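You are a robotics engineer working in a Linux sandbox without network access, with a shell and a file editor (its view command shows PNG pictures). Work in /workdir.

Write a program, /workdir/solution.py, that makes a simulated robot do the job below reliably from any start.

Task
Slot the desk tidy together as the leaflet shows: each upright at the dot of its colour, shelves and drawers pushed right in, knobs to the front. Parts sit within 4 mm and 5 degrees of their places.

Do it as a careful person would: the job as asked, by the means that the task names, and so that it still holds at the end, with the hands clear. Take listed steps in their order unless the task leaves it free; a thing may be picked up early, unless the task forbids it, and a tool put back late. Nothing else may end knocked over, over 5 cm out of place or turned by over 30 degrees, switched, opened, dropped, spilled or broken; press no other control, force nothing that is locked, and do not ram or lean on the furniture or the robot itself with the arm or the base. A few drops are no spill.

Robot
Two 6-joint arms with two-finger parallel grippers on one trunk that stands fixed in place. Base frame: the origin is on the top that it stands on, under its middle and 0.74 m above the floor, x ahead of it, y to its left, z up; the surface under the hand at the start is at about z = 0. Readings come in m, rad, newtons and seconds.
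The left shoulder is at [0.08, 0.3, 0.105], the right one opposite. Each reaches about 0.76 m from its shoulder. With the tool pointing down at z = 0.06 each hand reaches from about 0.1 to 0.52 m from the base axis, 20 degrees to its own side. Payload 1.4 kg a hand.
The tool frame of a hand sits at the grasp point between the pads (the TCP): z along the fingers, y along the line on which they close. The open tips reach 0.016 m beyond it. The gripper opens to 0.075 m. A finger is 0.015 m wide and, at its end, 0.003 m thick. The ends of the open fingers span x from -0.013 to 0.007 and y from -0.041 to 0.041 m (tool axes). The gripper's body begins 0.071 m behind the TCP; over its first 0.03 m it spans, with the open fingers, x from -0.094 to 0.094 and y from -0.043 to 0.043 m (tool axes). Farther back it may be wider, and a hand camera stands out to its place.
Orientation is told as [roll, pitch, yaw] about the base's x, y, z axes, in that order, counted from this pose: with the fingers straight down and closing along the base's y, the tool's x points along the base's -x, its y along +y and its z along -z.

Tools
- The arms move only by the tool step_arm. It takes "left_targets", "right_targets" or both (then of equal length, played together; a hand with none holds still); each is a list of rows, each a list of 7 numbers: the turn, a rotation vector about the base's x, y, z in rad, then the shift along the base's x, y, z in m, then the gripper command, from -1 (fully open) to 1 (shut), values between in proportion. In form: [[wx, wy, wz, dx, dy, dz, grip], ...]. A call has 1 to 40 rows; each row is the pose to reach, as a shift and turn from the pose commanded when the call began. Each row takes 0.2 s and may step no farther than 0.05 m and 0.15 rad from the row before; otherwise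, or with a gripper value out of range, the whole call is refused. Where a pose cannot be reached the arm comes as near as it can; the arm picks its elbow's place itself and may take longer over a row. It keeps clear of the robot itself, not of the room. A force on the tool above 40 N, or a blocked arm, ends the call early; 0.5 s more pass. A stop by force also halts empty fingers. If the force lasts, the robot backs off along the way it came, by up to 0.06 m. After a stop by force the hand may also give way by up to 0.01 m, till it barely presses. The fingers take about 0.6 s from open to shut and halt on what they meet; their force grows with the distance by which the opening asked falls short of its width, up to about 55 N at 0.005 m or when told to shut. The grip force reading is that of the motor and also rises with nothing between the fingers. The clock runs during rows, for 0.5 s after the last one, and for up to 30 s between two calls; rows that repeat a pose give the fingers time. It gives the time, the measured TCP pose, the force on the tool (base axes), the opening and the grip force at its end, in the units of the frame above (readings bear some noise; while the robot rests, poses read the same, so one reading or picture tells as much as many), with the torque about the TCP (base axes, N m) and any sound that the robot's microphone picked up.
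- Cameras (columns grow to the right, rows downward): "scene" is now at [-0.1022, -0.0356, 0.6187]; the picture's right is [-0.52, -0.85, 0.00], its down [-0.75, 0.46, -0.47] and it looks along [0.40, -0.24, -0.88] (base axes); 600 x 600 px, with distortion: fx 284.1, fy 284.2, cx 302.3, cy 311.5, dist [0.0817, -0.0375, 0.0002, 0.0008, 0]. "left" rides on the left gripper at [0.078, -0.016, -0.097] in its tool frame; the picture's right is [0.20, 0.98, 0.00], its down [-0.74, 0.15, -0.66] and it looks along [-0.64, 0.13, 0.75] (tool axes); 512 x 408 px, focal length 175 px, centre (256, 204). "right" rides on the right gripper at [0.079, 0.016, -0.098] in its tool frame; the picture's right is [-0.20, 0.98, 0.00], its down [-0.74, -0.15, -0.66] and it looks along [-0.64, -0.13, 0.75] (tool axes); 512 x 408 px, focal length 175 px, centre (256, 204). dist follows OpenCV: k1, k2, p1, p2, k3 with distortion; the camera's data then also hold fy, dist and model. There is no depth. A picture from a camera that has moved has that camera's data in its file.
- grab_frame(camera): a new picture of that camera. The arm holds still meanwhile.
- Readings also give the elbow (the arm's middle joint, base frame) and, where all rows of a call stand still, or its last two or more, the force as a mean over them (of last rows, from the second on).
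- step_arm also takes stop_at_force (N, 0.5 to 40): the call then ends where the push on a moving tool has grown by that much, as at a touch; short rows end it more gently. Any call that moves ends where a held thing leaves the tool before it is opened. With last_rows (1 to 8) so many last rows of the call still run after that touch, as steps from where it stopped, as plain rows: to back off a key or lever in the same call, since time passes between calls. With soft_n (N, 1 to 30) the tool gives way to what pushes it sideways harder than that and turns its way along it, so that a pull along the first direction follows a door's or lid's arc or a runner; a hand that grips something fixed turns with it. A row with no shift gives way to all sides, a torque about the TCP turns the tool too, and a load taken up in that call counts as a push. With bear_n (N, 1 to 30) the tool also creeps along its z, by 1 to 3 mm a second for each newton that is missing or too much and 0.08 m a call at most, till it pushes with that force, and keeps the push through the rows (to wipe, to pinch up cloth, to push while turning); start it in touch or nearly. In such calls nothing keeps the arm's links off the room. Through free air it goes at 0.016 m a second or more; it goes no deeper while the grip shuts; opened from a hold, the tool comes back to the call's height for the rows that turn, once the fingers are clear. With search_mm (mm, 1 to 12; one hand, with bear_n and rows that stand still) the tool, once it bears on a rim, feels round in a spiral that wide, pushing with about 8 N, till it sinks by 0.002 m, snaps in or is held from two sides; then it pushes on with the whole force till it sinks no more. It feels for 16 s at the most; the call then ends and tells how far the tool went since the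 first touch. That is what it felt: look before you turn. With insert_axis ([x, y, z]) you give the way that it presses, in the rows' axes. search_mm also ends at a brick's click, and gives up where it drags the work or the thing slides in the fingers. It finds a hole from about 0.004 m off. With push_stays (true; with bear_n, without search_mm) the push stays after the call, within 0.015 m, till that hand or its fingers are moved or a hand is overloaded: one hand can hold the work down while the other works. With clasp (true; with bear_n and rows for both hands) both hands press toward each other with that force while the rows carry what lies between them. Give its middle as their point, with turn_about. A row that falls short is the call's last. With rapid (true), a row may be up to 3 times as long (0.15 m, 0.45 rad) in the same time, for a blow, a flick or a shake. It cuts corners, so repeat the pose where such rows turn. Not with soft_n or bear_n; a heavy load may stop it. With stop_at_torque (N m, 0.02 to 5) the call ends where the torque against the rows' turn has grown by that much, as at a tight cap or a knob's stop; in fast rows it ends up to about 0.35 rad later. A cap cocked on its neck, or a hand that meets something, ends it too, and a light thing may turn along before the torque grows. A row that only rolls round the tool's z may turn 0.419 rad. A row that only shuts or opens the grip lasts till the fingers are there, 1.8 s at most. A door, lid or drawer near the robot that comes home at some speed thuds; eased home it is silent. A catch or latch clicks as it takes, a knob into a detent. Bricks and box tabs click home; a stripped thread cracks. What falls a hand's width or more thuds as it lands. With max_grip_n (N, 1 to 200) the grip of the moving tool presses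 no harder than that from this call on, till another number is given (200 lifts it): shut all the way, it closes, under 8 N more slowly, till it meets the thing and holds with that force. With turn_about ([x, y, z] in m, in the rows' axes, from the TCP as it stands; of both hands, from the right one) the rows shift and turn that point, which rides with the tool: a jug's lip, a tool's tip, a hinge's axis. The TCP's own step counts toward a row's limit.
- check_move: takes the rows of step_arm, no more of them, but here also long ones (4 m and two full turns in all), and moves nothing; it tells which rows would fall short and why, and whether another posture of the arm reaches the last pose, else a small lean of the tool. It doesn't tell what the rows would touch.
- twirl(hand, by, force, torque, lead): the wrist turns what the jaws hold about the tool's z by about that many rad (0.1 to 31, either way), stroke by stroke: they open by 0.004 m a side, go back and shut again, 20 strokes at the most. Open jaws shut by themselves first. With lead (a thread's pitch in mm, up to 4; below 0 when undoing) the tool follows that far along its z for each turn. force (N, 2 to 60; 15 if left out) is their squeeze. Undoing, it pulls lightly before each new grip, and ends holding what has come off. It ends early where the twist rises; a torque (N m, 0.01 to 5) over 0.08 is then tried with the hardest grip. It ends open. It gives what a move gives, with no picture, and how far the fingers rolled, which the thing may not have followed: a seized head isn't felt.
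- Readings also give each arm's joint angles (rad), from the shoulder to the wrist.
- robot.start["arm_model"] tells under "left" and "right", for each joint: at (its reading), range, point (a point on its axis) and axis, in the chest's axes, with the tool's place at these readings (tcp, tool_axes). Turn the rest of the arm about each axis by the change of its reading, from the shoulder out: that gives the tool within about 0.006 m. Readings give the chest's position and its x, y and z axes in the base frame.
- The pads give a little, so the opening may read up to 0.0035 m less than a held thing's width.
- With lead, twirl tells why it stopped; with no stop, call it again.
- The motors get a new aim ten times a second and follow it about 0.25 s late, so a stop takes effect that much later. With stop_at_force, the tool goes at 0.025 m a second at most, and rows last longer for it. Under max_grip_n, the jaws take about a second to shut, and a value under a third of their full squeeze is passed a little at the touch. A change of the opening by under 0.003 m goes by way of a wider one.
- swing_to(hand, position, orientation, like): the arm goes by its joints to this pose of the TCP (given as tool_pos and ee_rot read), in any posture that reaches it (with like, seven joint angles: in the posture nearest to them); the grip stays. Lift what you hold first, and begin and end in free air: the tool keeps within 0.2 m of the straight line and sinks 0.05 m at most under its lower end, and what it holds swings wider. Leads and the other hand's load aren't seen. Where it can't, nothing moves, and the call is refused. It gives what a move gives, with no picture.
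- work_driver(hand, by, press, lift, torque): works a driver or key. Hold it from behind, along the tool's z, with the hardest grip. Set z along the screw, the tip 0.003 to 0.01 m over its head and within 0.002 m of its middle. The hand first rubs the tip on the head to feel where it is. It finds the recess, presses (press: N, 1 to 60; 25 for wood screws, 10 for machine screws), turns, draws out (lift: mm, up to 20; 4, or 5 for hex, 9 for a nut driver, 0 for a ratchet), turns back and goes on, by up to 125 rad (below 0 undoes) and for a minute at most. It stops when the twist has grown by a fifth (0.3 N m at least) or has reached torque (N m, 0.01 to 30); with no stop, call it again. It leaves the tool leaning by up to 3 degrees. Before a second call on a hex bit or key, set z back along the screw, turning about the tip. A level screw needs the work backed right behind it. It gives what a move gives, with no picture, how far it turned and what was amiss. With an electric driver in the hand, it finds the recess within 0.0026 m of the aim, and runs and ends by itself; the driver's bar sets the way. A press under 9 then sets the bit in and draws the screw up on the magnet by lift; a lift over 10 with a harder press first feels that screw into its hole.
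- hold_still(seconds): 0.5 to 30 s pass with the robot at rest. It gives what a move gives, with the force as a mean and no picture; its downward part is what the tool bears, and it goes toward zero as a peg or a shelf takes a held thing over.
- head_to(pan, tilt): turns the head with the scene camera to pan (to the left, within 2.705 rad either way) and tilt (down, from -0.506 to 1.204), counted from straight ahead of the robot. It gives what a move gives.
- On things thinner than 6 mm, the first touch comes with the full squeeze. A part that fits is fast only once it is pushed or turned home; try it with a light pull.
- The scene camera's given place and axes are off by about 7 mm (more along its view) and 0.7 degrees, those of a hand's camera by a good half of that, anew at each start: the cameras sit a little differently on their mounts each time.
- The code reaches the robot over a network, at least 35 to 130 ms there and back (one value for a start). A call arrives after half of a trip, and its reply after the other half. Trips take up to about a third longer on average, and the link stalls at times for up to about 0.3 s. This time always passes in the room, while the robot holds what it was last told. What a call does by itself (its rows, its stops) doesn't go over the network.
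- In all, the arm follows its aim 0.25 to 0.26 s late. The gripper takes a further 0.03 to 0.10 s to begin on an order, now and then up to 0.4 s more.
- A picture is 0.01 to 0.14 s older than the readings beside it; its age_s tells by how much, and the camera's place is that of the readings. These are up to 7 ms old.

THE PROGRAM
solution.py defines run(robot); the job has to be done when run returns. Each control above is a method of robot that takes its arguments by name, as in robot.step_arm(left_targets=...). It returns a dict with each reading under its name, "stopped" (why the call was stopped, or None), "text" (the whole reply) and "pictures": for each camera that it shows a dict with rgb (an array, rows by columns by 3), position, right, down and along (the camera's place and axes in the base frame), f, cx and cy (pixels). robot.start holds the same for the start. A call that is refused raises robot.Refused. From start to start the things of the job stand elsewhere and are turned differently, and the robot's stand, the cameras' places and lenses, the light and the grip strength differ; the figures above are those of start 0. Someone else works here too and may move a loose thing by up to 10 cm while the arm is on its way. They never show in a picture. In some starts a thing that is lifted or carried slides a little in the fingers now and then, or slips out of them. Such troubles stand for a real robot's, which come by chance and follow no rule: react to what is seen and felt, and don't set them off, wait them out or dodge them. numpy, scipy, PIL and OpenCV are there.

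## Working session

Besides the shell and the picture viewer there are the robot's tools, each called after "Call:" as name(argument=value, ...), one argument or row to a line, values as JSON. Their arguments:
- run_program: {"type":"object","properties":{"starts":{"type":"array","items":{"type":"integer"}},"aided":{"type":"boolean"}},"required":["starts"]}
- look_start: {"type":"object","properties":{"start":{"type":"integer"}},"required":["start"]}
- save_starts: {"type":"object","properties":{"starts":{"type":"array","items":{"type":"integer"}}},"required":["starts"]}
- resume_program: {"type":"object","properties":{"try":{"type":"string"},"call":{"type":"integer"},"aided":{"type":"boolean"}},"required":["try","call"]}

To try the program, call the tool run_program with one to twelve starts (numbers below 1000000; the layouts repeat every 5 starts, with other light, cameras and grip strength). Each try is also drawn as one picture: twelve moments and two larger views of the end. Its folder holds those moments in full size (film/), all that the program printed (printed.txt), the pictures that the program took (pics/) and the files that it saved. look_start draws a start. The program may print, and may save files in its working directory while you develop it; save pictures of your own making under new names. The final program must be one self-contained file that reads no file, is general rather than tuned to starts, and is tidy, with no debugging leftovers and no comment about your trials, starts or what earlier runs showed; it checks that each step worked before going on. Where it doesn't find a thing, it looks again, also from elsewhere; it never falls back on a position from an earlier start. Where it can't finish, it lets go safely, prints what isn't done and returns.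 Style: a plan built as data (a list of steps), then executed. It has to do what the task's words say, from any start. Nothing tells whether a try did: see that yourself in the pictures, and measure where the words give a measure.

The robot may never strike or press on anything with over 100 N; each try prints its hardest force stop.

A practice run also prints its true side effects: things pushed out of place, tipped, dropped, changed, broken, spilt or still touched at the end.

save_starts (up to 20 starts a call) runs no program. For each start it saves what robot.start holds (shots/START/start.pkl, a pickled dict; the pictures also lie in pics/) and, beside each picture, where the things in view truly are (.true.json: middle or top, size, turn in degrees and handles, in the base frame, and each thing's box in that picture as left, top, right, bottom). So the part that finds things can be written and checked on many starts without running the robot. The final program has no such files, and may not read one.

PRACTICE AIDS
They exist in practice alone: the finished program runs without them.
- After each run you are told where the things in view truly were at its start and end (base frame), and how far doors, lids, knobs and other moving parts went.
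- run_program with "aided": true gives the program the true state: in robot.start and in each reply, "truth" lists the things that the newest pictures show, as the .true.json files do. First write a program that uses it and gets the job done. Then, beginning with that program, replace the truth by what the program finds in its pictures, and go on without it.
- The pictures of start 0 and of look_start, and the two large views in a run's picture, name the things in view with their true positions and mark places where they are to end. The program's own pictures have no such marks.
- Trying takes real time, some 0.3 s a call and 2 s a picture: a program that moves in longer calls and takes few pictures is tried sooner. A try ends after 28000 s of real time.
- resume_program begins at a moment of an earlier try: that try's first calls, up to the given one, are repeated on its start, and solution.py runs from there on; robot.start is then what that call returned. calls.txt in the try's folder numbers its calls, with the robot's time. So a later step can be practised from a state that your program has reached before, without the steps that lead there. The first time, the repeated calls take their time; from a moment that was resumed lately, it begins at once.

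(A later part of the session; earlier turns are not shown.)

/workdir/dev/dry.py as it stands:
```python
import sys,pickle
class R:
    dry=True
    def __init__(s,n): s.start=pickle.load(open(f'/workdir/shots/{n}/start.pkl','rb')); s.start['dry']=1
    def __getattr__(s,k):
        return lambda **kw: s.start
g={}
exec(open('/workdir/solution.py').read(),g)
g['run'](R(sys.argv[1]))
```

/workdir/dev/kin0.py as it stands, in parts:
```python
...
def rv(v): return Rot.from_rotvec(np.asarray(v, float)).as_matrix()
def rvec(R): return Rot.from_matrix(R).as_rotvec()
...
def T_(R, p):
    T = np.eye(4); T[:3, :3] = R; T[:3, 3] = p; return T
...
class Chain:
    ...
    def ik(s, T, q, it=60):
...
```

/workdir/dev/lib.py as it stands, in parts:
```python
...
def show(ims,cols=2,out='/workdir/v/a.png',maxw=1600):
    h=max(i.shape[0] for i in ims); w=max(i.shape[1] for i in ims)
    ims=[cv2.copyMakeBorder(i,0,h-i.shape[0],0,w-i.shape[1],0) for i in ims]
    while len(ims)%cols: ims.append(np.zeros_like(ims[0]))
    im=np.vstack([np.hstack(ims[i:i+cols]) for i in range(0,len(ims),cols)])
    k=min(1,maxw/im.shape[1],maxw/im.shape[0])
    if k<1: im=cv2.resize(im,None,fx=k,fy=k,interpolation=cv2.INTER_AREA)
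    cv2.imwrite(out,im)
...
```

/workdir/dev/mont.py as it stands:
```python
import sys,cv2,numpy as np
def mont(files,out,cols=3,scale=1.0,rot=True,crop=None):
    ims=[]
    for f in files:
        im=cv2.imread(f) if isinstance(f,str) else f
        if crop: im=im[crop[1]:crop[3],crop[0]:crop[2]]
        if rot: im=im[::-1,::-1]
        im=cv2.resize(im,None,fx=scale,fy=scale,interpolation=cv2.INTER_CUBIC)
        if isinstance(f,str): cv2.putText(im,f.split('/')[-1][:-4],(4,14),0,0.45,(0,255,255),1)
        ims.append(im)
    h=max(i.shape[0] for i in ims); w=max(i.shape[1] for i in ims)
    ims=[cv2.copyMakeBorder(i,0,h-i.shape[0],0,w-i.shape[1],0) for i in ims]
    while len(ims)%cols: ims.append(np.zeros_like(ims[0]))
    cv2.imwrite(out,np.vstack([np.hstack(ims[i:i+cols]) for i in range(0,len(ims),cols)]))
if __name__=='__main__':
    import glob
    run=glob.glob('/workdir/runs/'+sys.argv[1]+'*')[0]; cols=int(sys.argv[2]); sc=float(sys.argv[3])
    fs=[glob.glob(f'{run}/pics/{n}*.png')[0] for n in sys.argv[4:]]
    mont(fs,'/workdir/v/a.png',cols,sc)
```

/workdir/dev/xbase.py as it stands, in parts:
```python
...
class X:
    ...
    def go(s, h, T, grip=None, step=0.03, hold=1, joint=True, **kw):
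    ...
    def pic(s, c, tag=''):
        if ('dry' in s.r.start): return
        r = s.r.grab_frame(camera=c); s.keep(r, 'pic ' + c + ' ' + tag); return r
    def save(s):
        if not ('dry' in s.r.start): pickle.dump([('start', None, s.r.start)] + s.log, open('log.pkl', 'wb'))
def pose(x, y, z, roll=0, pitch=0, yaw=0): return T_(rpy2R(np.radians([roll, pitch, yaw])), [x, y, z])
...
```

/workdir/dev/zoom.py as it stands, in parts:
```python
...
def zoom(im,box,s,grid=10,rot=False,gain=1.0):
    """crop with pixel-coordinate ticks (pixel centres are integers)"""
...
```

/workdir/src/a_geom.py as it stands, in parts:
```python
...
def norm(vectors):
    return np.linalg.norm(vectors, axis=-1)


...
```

```bash
cd /workdir; grep -v " go " runs/009*/printed.txt | cut -c1-110; ls runs/009*/pics/*.png | xargs -n1 basename | tr '\n' ' '
```

```text
slow [  8.  20. -18.  17.  12.  24.] [ 1.  5. -6.  6. -1. -4.] [-0.1, -0.1, 0.3]
slow [ -6.  10. -14.  14.  12.  16.] [1. 5. 0. 1. 2. 2.] [0.0, 0.2, -1.4]
slow [ -4. -11.  21. -20. -12. -16.] [ 1.  6. -3.  0. -1.  1.] [0.6, -0.9, -1.0]
slow [ -7.  18. -20.  22. -20. -18.] [ 2. -1.  3.  1. -3. -2.] [-1.0, 0.3, -1.3]
slow [  8. -14.  22. -19.   8. -16.] [-1.  5. -6.  6.  0. -0.] [-0.2, 0.3, -0.2]
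slow [ -4.  12. -10.  24. -16.  12.] [-6. -0. -1.  4. -2. -3.] [0.1, 1.3, 0.3]
fast [ -7.  -9.   8. -10.  15.  14.] [ 0.  6. -1.  5.  2. -1.] [-0.2, 1.4, -1.4]
fast [  7. -11.  12.  24.  10.  18.] [2. 3. 5. 6. 3. 4.] [-2.5, 1.3, -2.4]
fast [  7.   9.  -8.  -2. -14. -16.] [ 4.  8. -5.  4.  2.  5.] [-0.2, -1.0, -1.3]
fast [ -9. -12.  19. -11. -16. -18.] [-1.  2.  3.  4. -1. -3.] [-1.1, 1.2, -1.4]
fast [  6. -14. -10.  10.  16.  21.] [ 3.  4. -3.  3.  3.  2.] [0.1, -0.1, 0.0]
fast [-13.  15.  -9. -18. -17. -25.] [-2. -1.  3.  3.  0. -2.] [-0.9, 1.6, -0.9]
slow3 [-10. -18.  32.   0. -16. -25.] [ 0.  5. -1.  0. -1. -0.] [-0.3, -0.5, -1.6]
slow3 [  6.  11.  -5. -14.  10. -14.] [ 3. -2.  3.  1. -1. -2.] [-1.5, 0.3, -0.5]
slow3 [  7.  12. -13.  14. -11.  20.] [-0. -2.  3. -0. -4. -5.] [-0.7, 0.5, -0.6]
slow3 [ 11.   2.  13. -15.  12. -12.] [-3.  2. -3. -1. -4. -5.] [0.5, -0.2, -0.2]
slow3 [-11. -10.  16.  15. -18. -12.] [-1.  3. -8.  3. -2.  0.] [0.5, -0.5, 0.5]
slow3 [  9.   8. -12.  19.  12.  27.] [-3.  3.  4.  3. -2. -5.] [-0.9, 1.3, -1.3]
pulse 0.3 [-2.  3.  2.  3. -2. -5.]
pulse 0.5 [ 2.  3.  2.  3. -2. -3.]
pulse 0.7 [-2.  6.  2.  3. -2. -1.]
pulse 0.8 [-3.  6.  2.  5.  0. -1.]
pulse 0.9 [2. 6. 4. 5. 2. 1.]
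pulse 1 [ 0.  6.  6. 10.  5.  7.]
pulse 1.1 [ 5.  6.  9. 10.  7.  9.]
pulse 1.2 [ 2. 11.  9. 13.  7. 14.]
pulse 1.4 [ 2. 13. 16. 15.  9. 13.]
pulse -0.3 [ 2.  4. 16.  8.  5.  6.]
pulse -0.5 [ 2.  3. 13.  5.  2.  2.]
pulse -0.7 [ 0.  3.  2.  3. -4. -3.]
pulse -0.8 [ 2. -1.  2.  1. -4. -6.]
pulse -0.9 [ 0. -1.  2. -2. -5. -6.]
pulse -1 [ 2. -6.  2. -4. -5. -6.]
pulse -1.1 [  4. -10.   2.  -8.  -5.  -5.]
pulse -1.2 [  4. -13.   1.  -8.  -7.  -5.]
pulse -1.4 [  0. -17.  -8.  -9.  -7.  -8.]
ramp 0.0 [0. 0. 0. 0. 0. 0.] [  0. -13.  -8.  -9.  -7.  -8.]
ramp 0.1 [2. 3. 3. 3. 3. 3.] [ 0. -8. -5. -9. -7. -8.]
ramp 0.2 [3. 6. 6. 6. 6. 6.] [ 2. -8. -5. -8. -7. -3.]
ramp 0.3 [ 5. 10. 10. 10. 10. 10.] [ 4. -4. -1. -6. -2.  2.]
ramp 0.4 [ 6. 13. 13. 13. 13. 13.] [ 2.  6. -1. -1.  0.  2.]
ramp 0.5 [ 8. 16. 16. 16. 16. 16.] [5. 6. 4. 1. 3. 4.]
ramp 0.6 [10. 19. 19. 19. 19. 19.] [ 5.  8.  8.  6.  7. 13.]
ramp 0.7 [11. 22. 22. 22. 22. 22.] [ 7. 10. 11. 10. 10. 16.]
ramp 0.8 [13. 26. 26. 26. 26. 26.] [ 7. 15. 11. 15. 12. 20.]
ramp 0.9 [14. 29. 29. 29. 29. 29.] [ 7. 15. 18. 15. 14. 20.]
ramp 1.0 [16. 32. 32. 32. 32. 32.] [ 7. 24. 18. 19. 15. 21.]
ramp 1.1 [18. 35. 35. 35. 35. 35.] [ 9. 24. 22. 22. 17. 21.]
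ramp 1.2 [19. 38. 38. 38. 38. 38.] [14. 27. 27. 27. 26. 28.]
ramp -0.0 [-0. -0. -0. -0. -0. -0.] [ 7. 11. 18. 17.  9. 11.]
ramp -0.1 [-2. -3. -3. -3. -3. -3.] [ 5.  8. 18. 13.  9.  9.]
ramp -0.2 [-3. -6. -6. -6. -6. -6.] [ 4.  4. 15. 10.  2.  7.]
ramp -0.3 [ -5. -10. -10. -10. -10. -10.] [ 4.  1. 11.  6.  2.  4.]
ramp -0.4 [ -6. -13. -13. -13. -13. -13.] [4. 1. 6. 5. 2. 4.]
ramp -0.5 [ -8. -16. -16. -16. -16. -16.] [ 2. -4.  4.  1. -5. -1.]
ramp -0.6 [-10. -19. -19. -19. -19. -19.] [ -3.  -4.  -3.  -4. -14.  -8.]
ramp -0.7 [-11. -22. -22. -22. -22. -22.] [ -3.  -6.  -6.  -4. -16. -12.]
ramp -0.8 [-13. -26. -26. -26. -26. -26.] [ -5. -20.  -6. -11. -19. -15.]
ramp -0.9 [-14. -29. -29. -29. -29. -29.] [ -9. -20. -10. -16. -21. -20.]
ramp -1.0 [-16. -32. -32. -32. -32. -32.] [ -9. -20. -15. -16. -23. -22.]
ramp -1.1 [-18. -35. -35. -35. -35. -35.] [-10. -20. -19. -16. -26. -26.]
ramp -1.2 [-19. -38. -38. -38. -38. -38.] [-12. -32. -20. -25. -30. -29.]
ramp 0.0 [0. 0. 0. 0. 0. 0.] [ -7. -11. -15. -11.  -9. -12.]
ramp 0.1 [2. 3. 3. 3. 3. 3.] [ -5.  -3. -12.  -4.  -9. -12.]
ramp 0.2 [3. 6. 6. 6. 6. 6.] [-5. -3. -8. -4. -9. -1.]
ramp 0.3 [ 5. 10. 10. 10. 10. 10.] [-5.  3. -6. -4. -5. -1.]
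ramp 0.4 [ 6. 13. 13. 13. 13. 13.] [-3.  3.  1. -1.  0.  2.]
ramp 0.5 [ 8. 16. 16. 16. 16. 16.] [0. 3. 2. 5. 5. 7.]
ramp 0.6 [10. 19. 19. 19. 19. 19.] [ 2.  6.  6.  6.  9. 13.]
ramp 0.7 [11. 22. 22. 22. 22. 22.] [ 2. 10.  9. 12. 10. 13.]
ramp 0.8 [13. 26. 26. 26. 26. 26.] [ 5. 11. 16. 15. 14. 18.]
ramp 0.9 [14. 29. 29. 29. 29. 29.] [ 7. 17. 16. 19. 15. 20.]
ramp 1.0 [16. 32. 32. 32. 32. 32.] [ 7. 20. 18. 22. 17. 23.]
ramp 1.1 [18. 35. 35. 35. 35. 35.] [ 7. 22. 23. 24. 19. 23.]
ramp 1.2 [19. 38. 38. 38. 38. 38.] [ 9. 24. 27. 27. 22. 25.]
000_left.png 000_right.png 000_scene.png 123_left.png 125_left.png 127_left.png 129_left.png 131_left.png 136_right.png 138_right.png 140_right.png 142_right.png 145_right.png 147_right.png 149_right.png 151_right.png 153_right.png 155_right.png 
```

```bash
cd /workdir; python3 - <<'EOF'
import sys; sys.path.insert(0,'dev')
from mont import *
r='runs/009_start3/pics/'
import glob
ims=[np.clip((cv2.imread(glob.glob(r+n+'*.png')[0])/255.)**0.6*255,0,255).astype(np.uint8) for n in ['123','127','131','136','138','140','142','145','155']]
mont(ims,'v/a.png',3,1.05)
EOF
```

```text
(no output)
```

View /workdir/v/a.png

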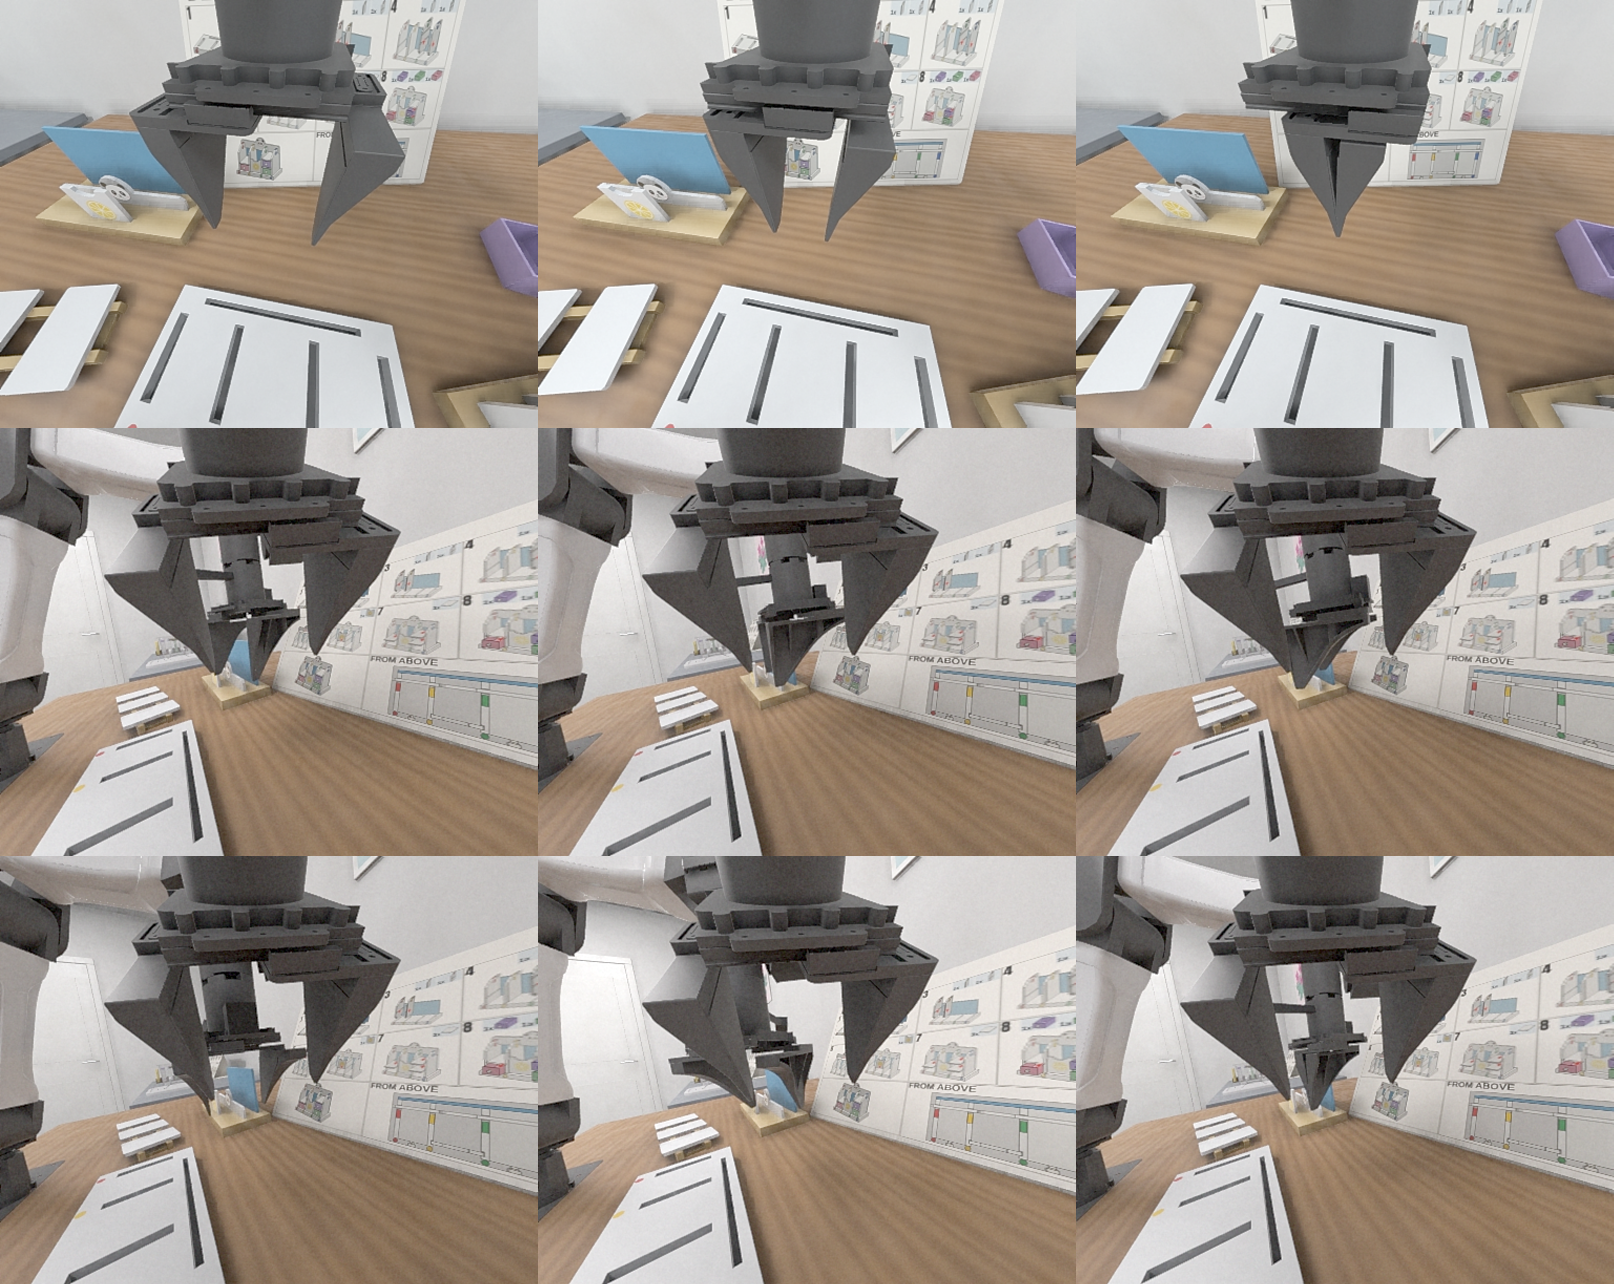

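```bash
cd /workdir/dev && cat > x4.py <<'EOF'
def run(robot):
    x = X(robot)
    L, R = 'left', 'right'
    x.go(L, pose(0.33, 0.25, 0.2, 0, -20, 0))
    x.go(L, pose(0.25, 0.15, 0.14, 0, -10, 0))
    def chk(h, T):
        C = x.cmd[h]
        r = robot.check_move(**{h + '_targets': [[float(v) for v in [*rvec(T[:3, :3] @ C[:3, :3].T), *(T[:3, 3] - C[:3, 3]), 0.5]]]})
        return r['text']
    if 'dry' not in robot.start:
        for pitch in (0, -30):
            for z in (0.04, 0.10):
                for y in (0.0, 0.05, 0.10):
                    for xx in (0.20, 0.17, 0.14, 0.11):
                        T = pose(xx, y, z, 0, pitch, 0)
                        print('chk', pitch, z, y, xx, x.ch[L].ik(T, x.q[L])[1] < 1e-3, chk(L, T).replace('\n', ' ')[:200])
    x.go(L, pose(0.37, 0.15, 0.06, 0, 0, 0))
    x.go(R, pose(0.38, -0.25, 0.25, 0, -40, 30), grip=1)
    x.go(R, pose(0.40, 0.06, 0.26, 0, -50, 70))
    x.go(R, pose(0.37, 0.06, 0.25, 0, -55, 80))
    for g, yaws in ((-1, (10, -30, -80, -140)), (1, (-140, -80, -30, 10))):
        for yaw in yaws:
            x.go(L, pose(0.38, 0.17, 0.06, 0, 0, yaw), grip=g); x.pic(R, 'grip')
    x.go(R, pose(0.38, -0.25, 0.25, 0, -40, 30), grip=1)
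    x.go(L, pose(0.30, 0.2, 0.2, 0, -30, 0))
    for roll in (0, 80, -80):
        x.go(L, T_(rv([np.radians(roll), 0, 0]), [0, 0, 0]) @ pose(0, 0, 0, 0, -90, 0) + T_(np.zeros((3, 3)), [0.33, 0.12, 0.40]) - np.diag([0, 0, 0, 1])); x.pic('scene')
    x.save()
EOF
cat kin0.py xbase.py x4.py > ../solution.py; python3 dry.py 3 | tail -16
```

```text
right ok [ 0.38 -0.25  0.25] [ 0.05 -0.15  1.56  1.09  1.27 -0.37] 8 minz 0.125
right ok [0.4  0.06 0.26] [ 0.72  0.4   0.99  0.95  1.19 -0.34] 13 minz 0.25
right ok [0.37 0.06 0.25] [ 0.71  0.26  1.27  0.78  1.03 -0.44] 2 minz 0.25
left ok [0.38 0.17 0.06] [0.32 0.45 1.53 1.16 1.57 0.5 ] 2 minz 0.06
left ok [0.38 0.17 0.06] [ 0.4   0.47  1.5   1.17  1.57 -0.12] 6 minz 0.06
left ok [0.38 0.17 0.06] [ 0.49  0.4   1.6   1.14  1.57 -0.91] 7 minz 0.06
left ok [0.38 0.17 0.06] [ 0.5   0.24  1.82  1.09  1.57 -1.94] 9 minz 0.06
left ok [0.38 0.17 0.06] [ 0.5   0.24  1.82  1.09  1.57 -1.94] 1 minz 0.06
left ok [0.38 0.17 0.06] [ 0.49  0.4   1.6   1.14  1.57 -0.91] 9 minz 0.06
left ok [0.38 0.17 0.06] [ 0.4   0.47  1.5   1.17  1.57 -0.12] 7 minz 0.06
left ok [0.38 0.17 0.06] [0.32 0.45 1.53 1.16 1.57 0.5 ] 6 minz 0.06
right ok [ 0.38 -0.25  0.25] [ 0.05 -0.15  1.56  1.09  1.27 -0.37] 12 minz 0.25
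left ok [0.3 0.2 0.2] [ 0.47 -0.29  1.81  1.15  1.8   0.42] 7 minz 0.06
left ok [0.33 0.12 0.4 ] [ 1.05 -0.46  1.85  0.18  2.62 -0.  ] 12 minz 0.2
left ok [0.33 0.12 0.4 ] [ 1.14 -0.36  1.95 -0.02  2.71 -1.4 ] 11 minz 0.393
left ok [0.33 0.12 0.4 ] [ 0.92 -0.64  2.08  0.13  2.49  1.4 ] 22 minz 0.366
```

Call:
run_program(
  starts=[3],
  aided=true,
)

```text
start 3: the program ran to its end; ended at 52 s after 78 calls; force stops 0; side effects: none; picture: runs/010_start3/film.png
truly, at the start (base frame, m): desk tidy base middle [0.247, 0.114, 0.01], turned -91.0 degrees; red-dot upright middle [0.227, -0.102, 0.077], turned -73.0 degrees; yellow-dot upright middle [0.249, -0.175, 0.077], turned -73.0 degrees; green-dot upright middle [0.216, -0.065, 0.077], turned -73.0 degrees; blue-dot upright middle [0.238, -0.138, 0.077], turned -73.0 degrees; back board middle [0.457, 0.387, 0.065], turned -90.0 degrees; panda rail middle [0.421, 0.387, 0.039], turned -90.0 degrees; lemon panel middle [0.385, 0.387, 0.042], turned -90.0 degrees; small shelf board middle [0.203, 0.491, 0.017], turned -77.0 degrees; small shelf board middle [0.223, 0.405, 0.017], turned -77.0 degrees; small shelf board middle [0.244, 0.32, 0.017], turned -77.0 degrees; pink mini drawer middle [0.22, -0.269, 0.018], turned -87.0 degrees; green mini drawer middle [0.197, -0.368, 0.018], turned -118.0 degrees; purple mini drawer middle [0.405, -0.18, 0.018], turned -102.0 degrees; long board holder middle [0.421, 0.387, 0.01], turned -90.0 degrees; shelf rest middle [0.223, 0.405, 0.007], turned -77.0 degrees
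truly, at the end (base frame, m): desk tidy base middle [0.247, 0.114, 0.01], turned -91.0 degrees; red-dot upright middle [0.227, -0.102, 0.077], turned -73.0 degrees; yellow-dot upright middle [0.249, -0.175, 0.077], turned -73.0 degrees; green-dot upright middle [0.216, -0.065, 0.077], turned -73.0 degrees; blue-dot upright middle [0.238, -0.138, 0.077], turned -73.0 degrees; back board middle [0.457, 0.387, 0.065], turned -90.0 degrees; panda rail middle [0.421, 0.387, 0.039], turned -90.0 degrees; lemon panel middle [0.385, 0.387, 0.042], turned -90.0 degrees; small shelf board middle [0.203, 0.491, 0.017], turned -77.0 degrees; small shelf board middle [0.223, 0.405, 0.017], turned -77.0 degrees; small shelf board middle [0.244, 0.32, 0.017], turned -77.0 degrees; pink mini drawer middle [0.22, -0.269, 0.018], turned -87.0 degrees; green mini drawer middle [0.197, -0.368, 0.018], turned -118.0 degrees; purple mini drawer middle [0.405, -0.18, 0.018], turned -102.0 degrees; short board holder middle [0.235, -0.119, 0.01], turned -73.0 degrees; desk tidy leaflet middle [0.625, 0.098, 0.133], turned -80.0 degrees
oes with the tool turned by [0.157, 
chk -30 0.1 0.05 0.2 True every row is in reach
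chk -30 0.1 0.05 0.17 True every row is in reach
chk -30 0.1 0.05 0.14 True every row is in reach
chk -30 0.1 0.05 0.11 True left hand would fall short: row 1 (row 1: the arm would meet the robot's body; short by 0.004 m and 0.0 rad; no clear posture reaches the last pose from here; it does with the tool turned by [-0.227, 
chk -30 0.1 0.1 0.2 True every row is in reach
chk -30 0.1 0.1 0.17 True every row is in reach
chk -30 0.1 0.1 0.14 True every row is in reach
chk -30 0.1 0.1 0.11 True every row is in reach
left go [0.37 0.15 0.06] err mm [-5.5  2.7  1.4] deg [1.03 0.29 0.57] F [-3.8, 0.0, 0.4] op 0.0749 None t 10.3
right go [ 0.38 -0.25  0.25] err mm [-0.9 -4.1 -0.7] deg [-0.19  1.15 -1.37] F [2.5, -0.2, 2.0] op 0.0 None t 12.7
right go [0.4  0.06 0.26] err mm [-2.7 -8.  -0.5] deg [-1.07  0.19 -0.55] F [-3.2, -3.3, -3.3] op 0.0 None t 16.3
right go [0.37 0.06 0.25] err mm [ 2.4 -1.8 -6.4] deg [-1.57  1.2  -1.27] F [2.9, 1.9, 3.0] op 0.0 None t 17.5
left go [0.38 0.17 0.06] err mm [-3.6  1.   2.1] deg [ 0.66  0.23 -1.18] F [-3.5, 0.7, -0.8] op 0.0749 None t 18.7
left go [0.38 0.17 0.06] err mm [-2.7  4.3  2.8] deg [ 0.35 -0.2   1.64] F [-3.3, 0.8, -1.4] op 0.0749 None t 20.8
left go [0.38 0.17 0.06] err mm [ 0.   2.9 -3.7] deg [0.94 0.88 1.63] F [2.2, -0.9, 0.5] op 0.0749 None t 23.1
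left go [0.38 0.17 0.06] err mm [ 1.2  3.4 -3.4] deg [0.92 0.95 1.57] F [1.9, -0.4, 0.1] op 0.0749 None t 25.9
left go [0.38 0.17 0.06] err mm [ 1.   3.2 -3.7] deg [0.75 0.79 1.  ] F [1.5, -1.4, 0.1] op 0.0 None t 27.4
left go [0.38 0.17 0.06] err mm [-0.5 -0.5  2.6] deg [ 0.08 -0.51 -1.42] F [-3.3, 0.6, -1.0] op 0.0 None t 30.1
left go [0.38 0.17 0.06] err mm [-2.3  0.2  1.6] deg [ 0.24 -0.61 -1.8 ] F [-4.3, 0.5, -1.5] op 0.0 None t 32.4
left go [0.38 0.17 0.06] err mm [ 1.4 -0.5  0.1] deg [ 0.35 -0.35 -1.63] F [1.9, -1.3, 1.8] op 0.0 None t 34.5
right go [ 0.38 -0.25  0.25] err mm [3.8 2.8 2.4] deg [ 0.18 -1.15  1.14] F [1.5, 0.4, 1.1] op 0.0 None t 37.8
left go [0.3 0.2 0.2] err mm [ 4.1 -2.9  3.8] deg [-1.49  0.07  0.57] F [2.0, -0.2, 1.4] op 0.0 None t 40.0
left go [0.33 0.12 0.4 ] err mm [ 1.8 -1.8 -1.2] deg [ 0.14  0.89 -0.17] F [1.6, -1.1, 2.6] op 0.0 None t 43.4
left go [0.33 0.12 0.4 ] err mm [-0.3  3.4  5.3] deg [-1.4  -0.06 -0.4 ] F [0.0, 0.4, 1.1] op 0.0 None t 46.5
left go [0.33 0.12 0.4 ] err mm [ 0.7 -0.4  6.1] deg [ 0.43 -0.8   0.27] F [-0.7, -2.6, 1.8] op 0.0 None t 51.8
```

```bash
cd /workdir; grep "chk" runs/010*/printed.txt | cut -c1-210; ls runs/010*/pics/*.png | xargs -n1 basename | tr '\n' ' '
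```

```text
chk 0 0.04 0.0 0.2 True every row is in reach
chk 0 0.04 0.0 0.17 True every row is in reach
chk 0 0.04 0.0 0.14 True every row is in reach
chk 0 0.04 0.0 0.11 True every row is in reach
chk 0 0.04 0.05 0.2 True every row is in reach
chk 0 0.04 0.05 0.17 True every row is in reach
chk 0 0.04 0.05 0.14 True every row is in reach
chk 0 0.04 0.05 0.11 True every row is in reach
chk 0 0.04 0.1 0.2 True every row is in reach
chk 0 0.04 0.1 0.17 True every row is in reach
chk 0 0.04 0.1 0.14 True every row is in reach
chk 0 0.04 0.1 0.11 True every row is in reach
chk 0 0.1 0.0 0.2 True every row is in reach
chk 0 0.1 0.0 0.17 True every row is in reach
chk 0 0.1 0.0 0.14 True every row is in reach
chk 0 0.1 0.0 0.11 True every row is in reach
chk 0 0.1 0.05 0.2 True every row is in reach
chk 0 0.1 0.05 0.17 True every row is in reach
chk 0 0.1 0.05 0.14 True every row is in reach
chk 0 0.1 0.05 0.11 True every row is in reach
chk 0 0.1 0.1 0.2 True every row is in reach
chk 0 0.1 0.1 0.17 True every row is in reach
chk 0 0.1 0.1 0.14 True every row is in reach
chk 0 0.1 0.1 0.11 True every row is in reach
chk -30 0.04 0.0 0.2 True every row is in reach
chk -30 0.04 0.0 0.17 True left hand would fall short: row 1 (row 1: the arm would meet the robot's body; short by 0.013 m and 0.017 rad; no clear posture reaches the last pose from here; it does with the tool 
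chk -30 0.04 0.0 0.14 True left hand would fall short: row 1 (row 1: the arm would meet the robot's body; short by 0.034 m and 0.052 rad; no clear posture reaches the last pose from here; it does with the tool 
chk -30 0.04 0.0 0.11 True left hand would fall short: row 1 (row 1: the arm would meet the robot's body; short by 0.056 m and 0.087 rad; no clear posture reaches the last pose from here; it does with the tool 
chk -30 0.04 0.05 0.2 True every row is in reach
chk -30 0.04 0.05 0.17 True every row is in reach
chk -30 0.04 0.05 0.14 True left hand would fall short: row 1 (row 1: the arm would meet the robot's body; short by 0.01 m and 0.017 rad; no clear posture reaches the last pose from here; it does with the tool 
chk -30 0.04 0.05 0.11 True left hand would fall short: row 1 (row 1: the arm would meet the robot's body; short by 0.018 m and 0.035 rad; no clear posture reaches the last pose from here; it does with the tool
chk -30 0.04 0.1 0.2 True every row is in reach
chk -30 0.04 0.1 0.17 True every row is in reach
chk -30 0.04 0.1 0.14 True every row is in reach
chk -30 0.04 0.1 0.11 True every row is in reach
chk -30 0.1 0.0 0.2 True every row is in reach
chk -30 0.1 0.0 0.17 True every row is in reach
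chk -30 0.1 0.0 0.14 True left hand would fall short: row 1 (row 1: the arm would meet the robot's body; short by 0.008 m and 0.017 rad; no clear posture reaches the last pose from here; it does with the tool t
chk -30 0.1 0.0 0.11 True left hand would fall short: row 1 (row 1: the arm would meet the robot's body; short by 0.039 m and 0.07 rad; no clear posture reaches the last pose from here; it does with the tool tu
chk -30 0.1 0.05 0.2 True every row is in reach
chk -30 0.1 0.05 0.17 True every row is in reach
chk -30 0.1 0.05 0.14 True every row is in reach
chk -30 0.1 0.05 0.11 True left hand would fall short: row 1 (row 1: the arm would meet the robot's body; short by 0.004 m and 0.0 rad; no clear posture reaches the last pose from here; it does with the tool tu
chk -30 0.1 0.1 0.2 True every row is in reach
chk -30 0.1 0.1 0.17 True every row is in reach
chk -30 0.1 0.1 0.14 True every row is in reach
chk -30 0.1 0.1 0.11 True every row is in reach
000_left.png 000_right.png 000_scene.png 059_right.png 061_right.png 064_right.png 066_right.png 068_right.png 071_right.png 073_right.png 075_right.png 081_scene.png 083_scene.png 086_scene.png 
```

```bash
cd /workdir; python3 - <<'EOF'
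import sys; sys.path.insert(0,'dev')
from mont import *
r='runs/010_start3/pics/'
import glob
def g(n): return np.clip((cv2.imread(glob.glob(r+n+'*.png')[0])/255.)**0.6*255,0,255).astype(np.uint8)
ims=[cv2.resize(g(n)[::-1,::-1][150:408,130:390],None,fx=2,fy=2,interpolation=cv2.INTER_CUBIC) for n in ['059','061','064','066','071','075']]
ims+=[cv2.resize(g(n)[0:330,0:330],(520,520),interpolation=cv2.INTER_CUBIC) for n in ['081','083','086']]
mont(ims,'v/a.png',3,1,rot=False)
EOF
```

```text
(no output)
```

View /workdir/v/a.png

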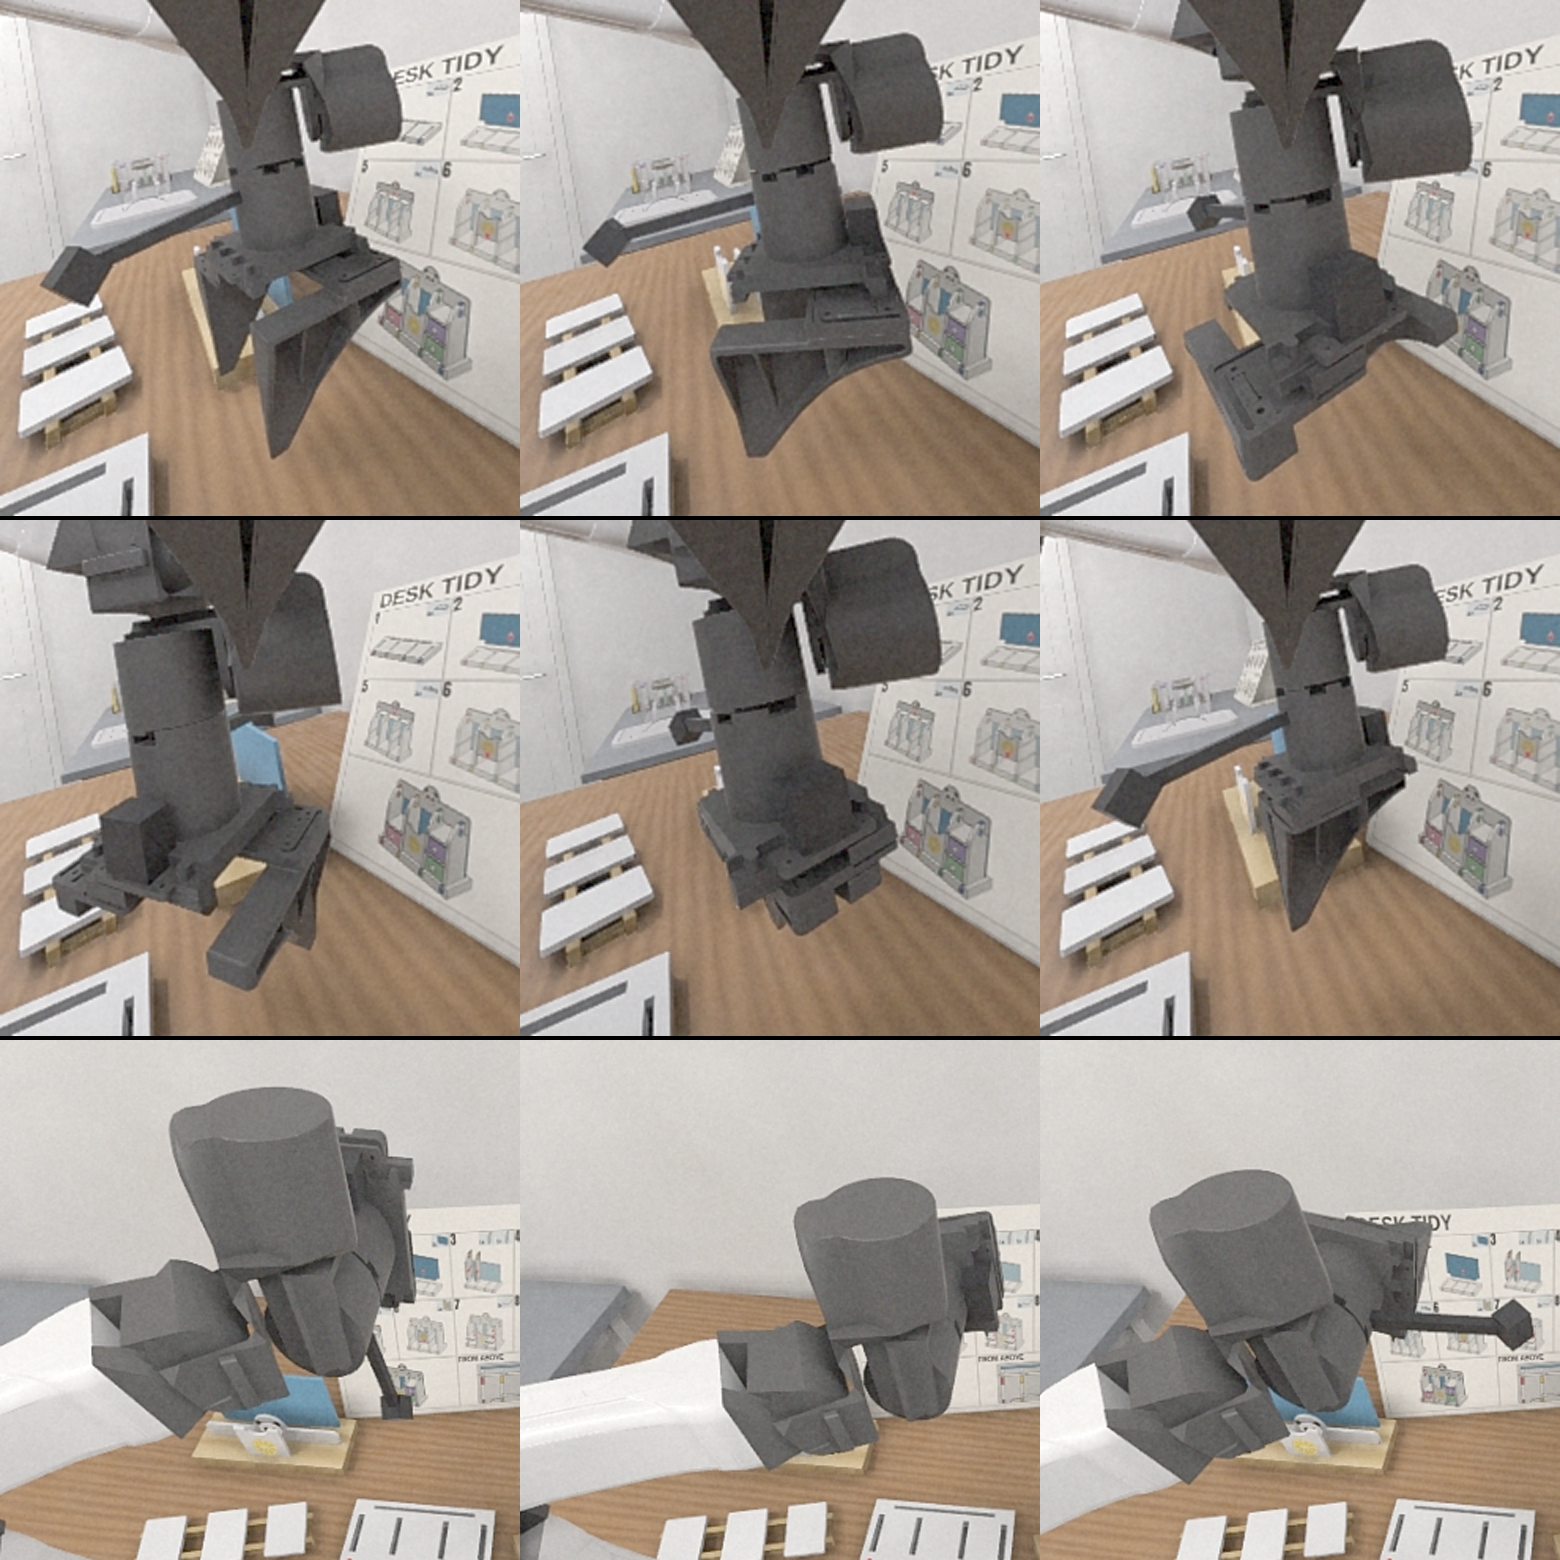

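```bash
cd /workdir; python3 - <<'EOF'
import sys; sys.path.insert(0,'dev')
from zoom import *
r='runs/009_start3/pics/'
def g(n): return np.clip((cv2.imread(r+n+'_left.png')/255.)**0.55*255,0,255).astype(np.uint8)
cv2.imwrite('v/a.png',np.vstack([zoom(g('123'),(115,165,400,330),5),zoom(g('129'),(115,165,400,330),5)]))
EOF
```

```text
(no output)
```

View /workdir/v/a.png

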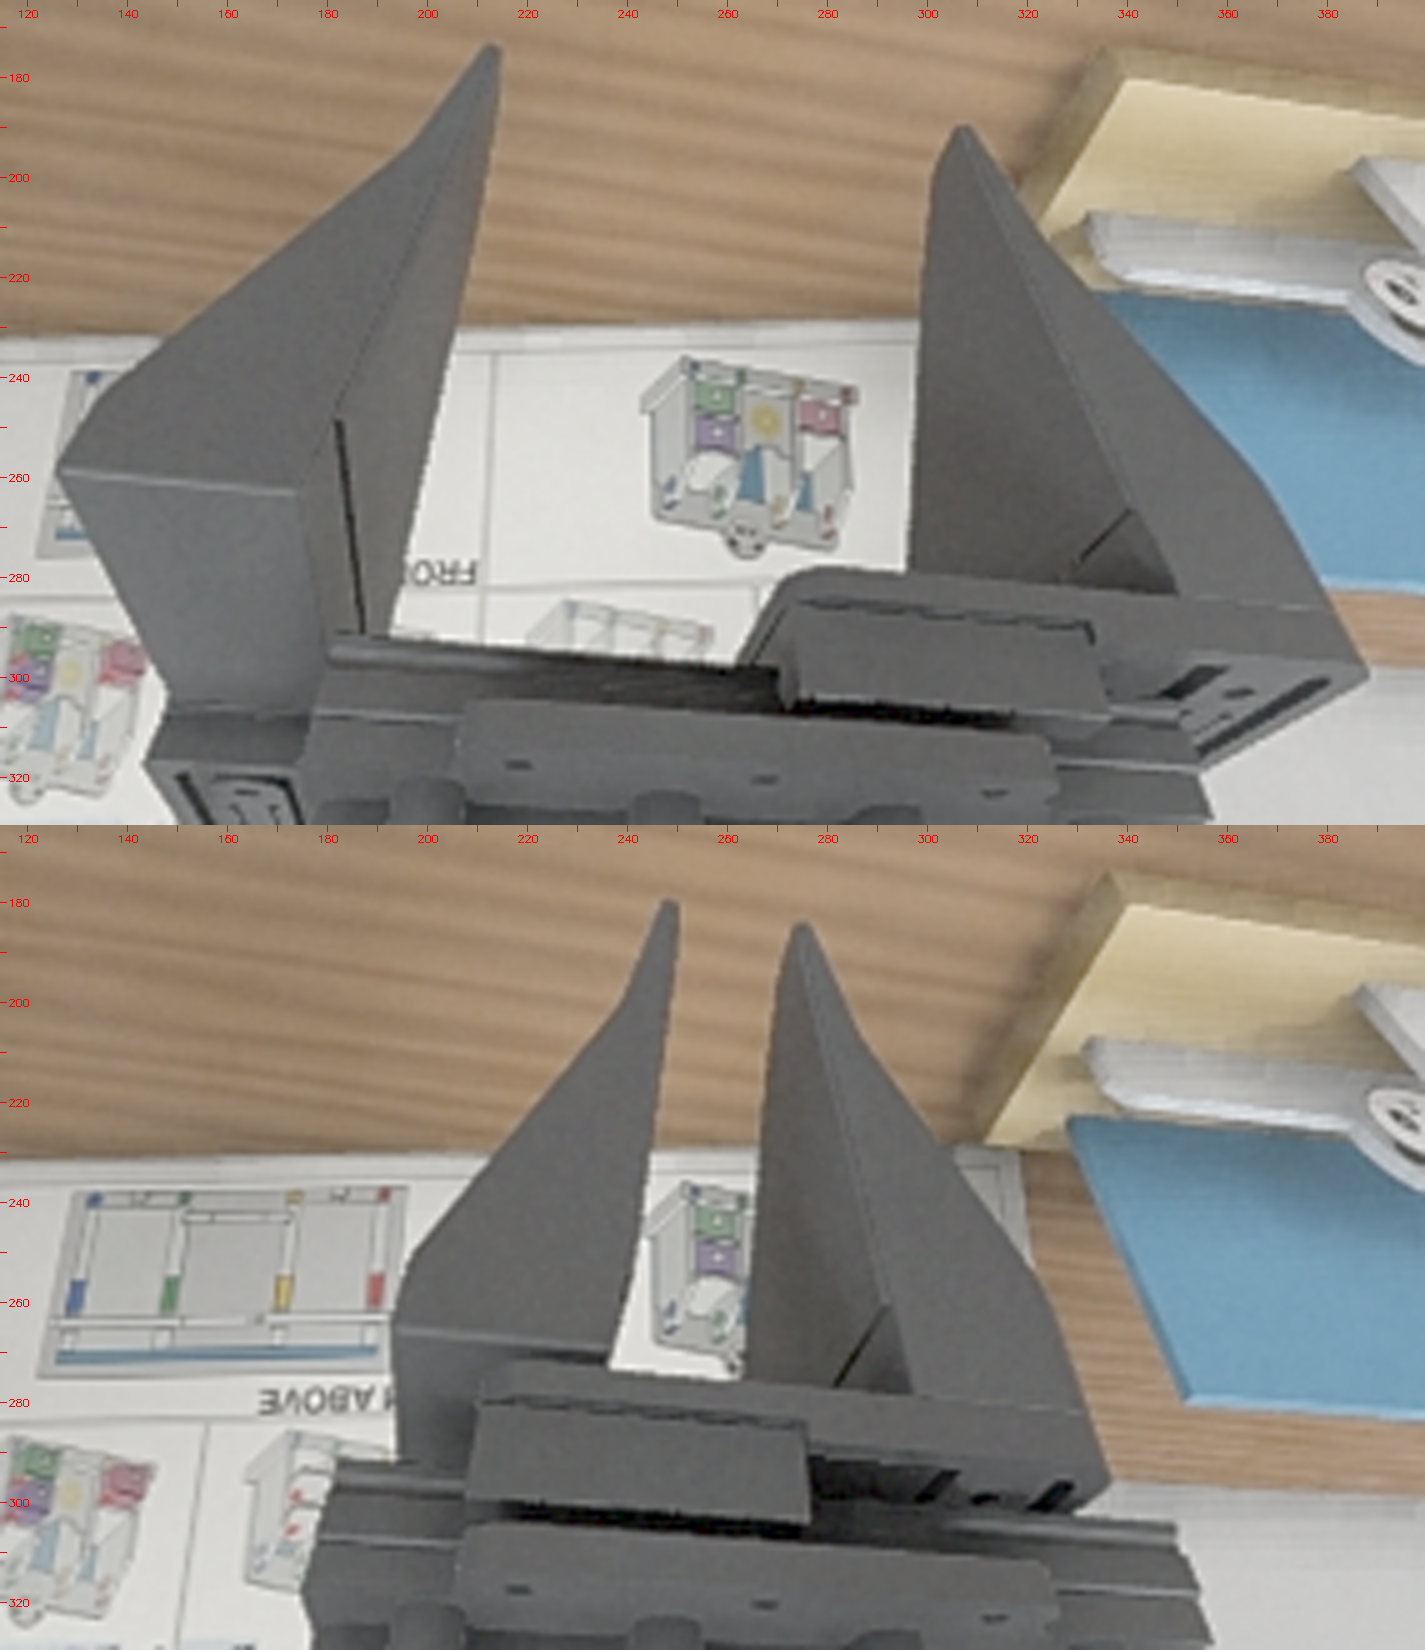

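```bash
cd /workdir/dev; cat > t4.py <<'EOF'
from lib import *
M=np.array([[0.20335,-0.73837,-0.64301,0.0783],[0.97911,0.15312,0.1338,-0.0165],[-0.00034,-0.65678,0.75408,-0.0978],[0,0,0,1]])
def ray(p): return M[:3,:3]@np.array([(p[0]-255.5)/174.9,(p[1]-203.5)/174.9,1])
def tri(p,q,side):
    # finger frame: y measured outward from the pad
    o1=M[:3,3]-[0,side*0.03745,0]; o2=M[:3,3]-[0,side*0.00945,0]
    a,b=ray(p),ray(q); t=np.linalg.lstsq(np.c_[a,-b],o2-o1,rcond=None)[0]
    P=(o1+a*t[0]+o2+b*t[1])/2
    return (P*[1,side,1]/MM).round(1), round(norm(o1+a*t[0]-o2-b*t[1])/MM,2)
for n,p,q,s in [('A tip',(213,173.5),(248.5,179.5),-1),('A k1',(197,194),(239.5,199.5),-1),('A k2',(135,244),(197,251),-1),('A oc',(126,258.5),(193,264.5),-1),('A ic',(173.5,263),(236,269),-1),
  ('B tip',(307,189.5),(275,184.5),1),('B k2',(366,260),(322,256.5),1),('B oc',(388,299),(337,295),1),('B ic',(349.5,283.5),(297,278.5),1),('B seam',(340,266.5),(292,260.5),1),('B back',(296,279),(264,275),1),('B tipback',(301,200),(270,196),1),('B oc0',(380,286),(331,282),1)]:
    print(n,tri(p,q,s))
import json
for s in [0,2,3,4,6,7,8,9,11,12]:
    out=[]
    for h in HANDS:
        im=cv2.imread(f'/workdir/shots/{s}/pics/000_{h}.png')
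        if h=='right': im=im[:,::-1]
        out.append(im[160:320,110:400])
    ims=globals().setdefault('IM',[]); ims+=out
show(IM[:16],4)
EOF
python3 t4.py
```

```text
A tip (array([ 1.5, -3.2, 20.1]), np.float64(0.14))
A k1 (array([ 1.7,  2.2, -7. ]), np.float64(0.77))
A k2 (array([  1.1,  19.9, -49.1]), np.float64(0.03))
A oc (array([  1.2,  19.9, -56.4]), np.float64(0.38))
A ic (array([  1.2,   0.3, -56.3]), np.float64(0.2))
B tip (array([ 0.6,  6.7, 21.4]), np.float64(0.47))
B k2 (array([  0.3,  28.8, -42.3]), np.float64(1.04))
B oc (array([ -0.2,  30.4, -63.2]), np.float64(0.28))
B ic (array([  1.3,  10.6, -57.8]), np.float64(0.14))
B seam (array([ -0.3,  10.3, -47.5]), np.float64(0.25))
B back (array([-57.4,   9.4, -27.7]), np.float64(0.6))
B tipback (array([-10.5,   5.3,  19.8]), np.float64(0.94))
B oc0 (array([  0.4,  29.1, -57.2]), np.float64(0.46))
```

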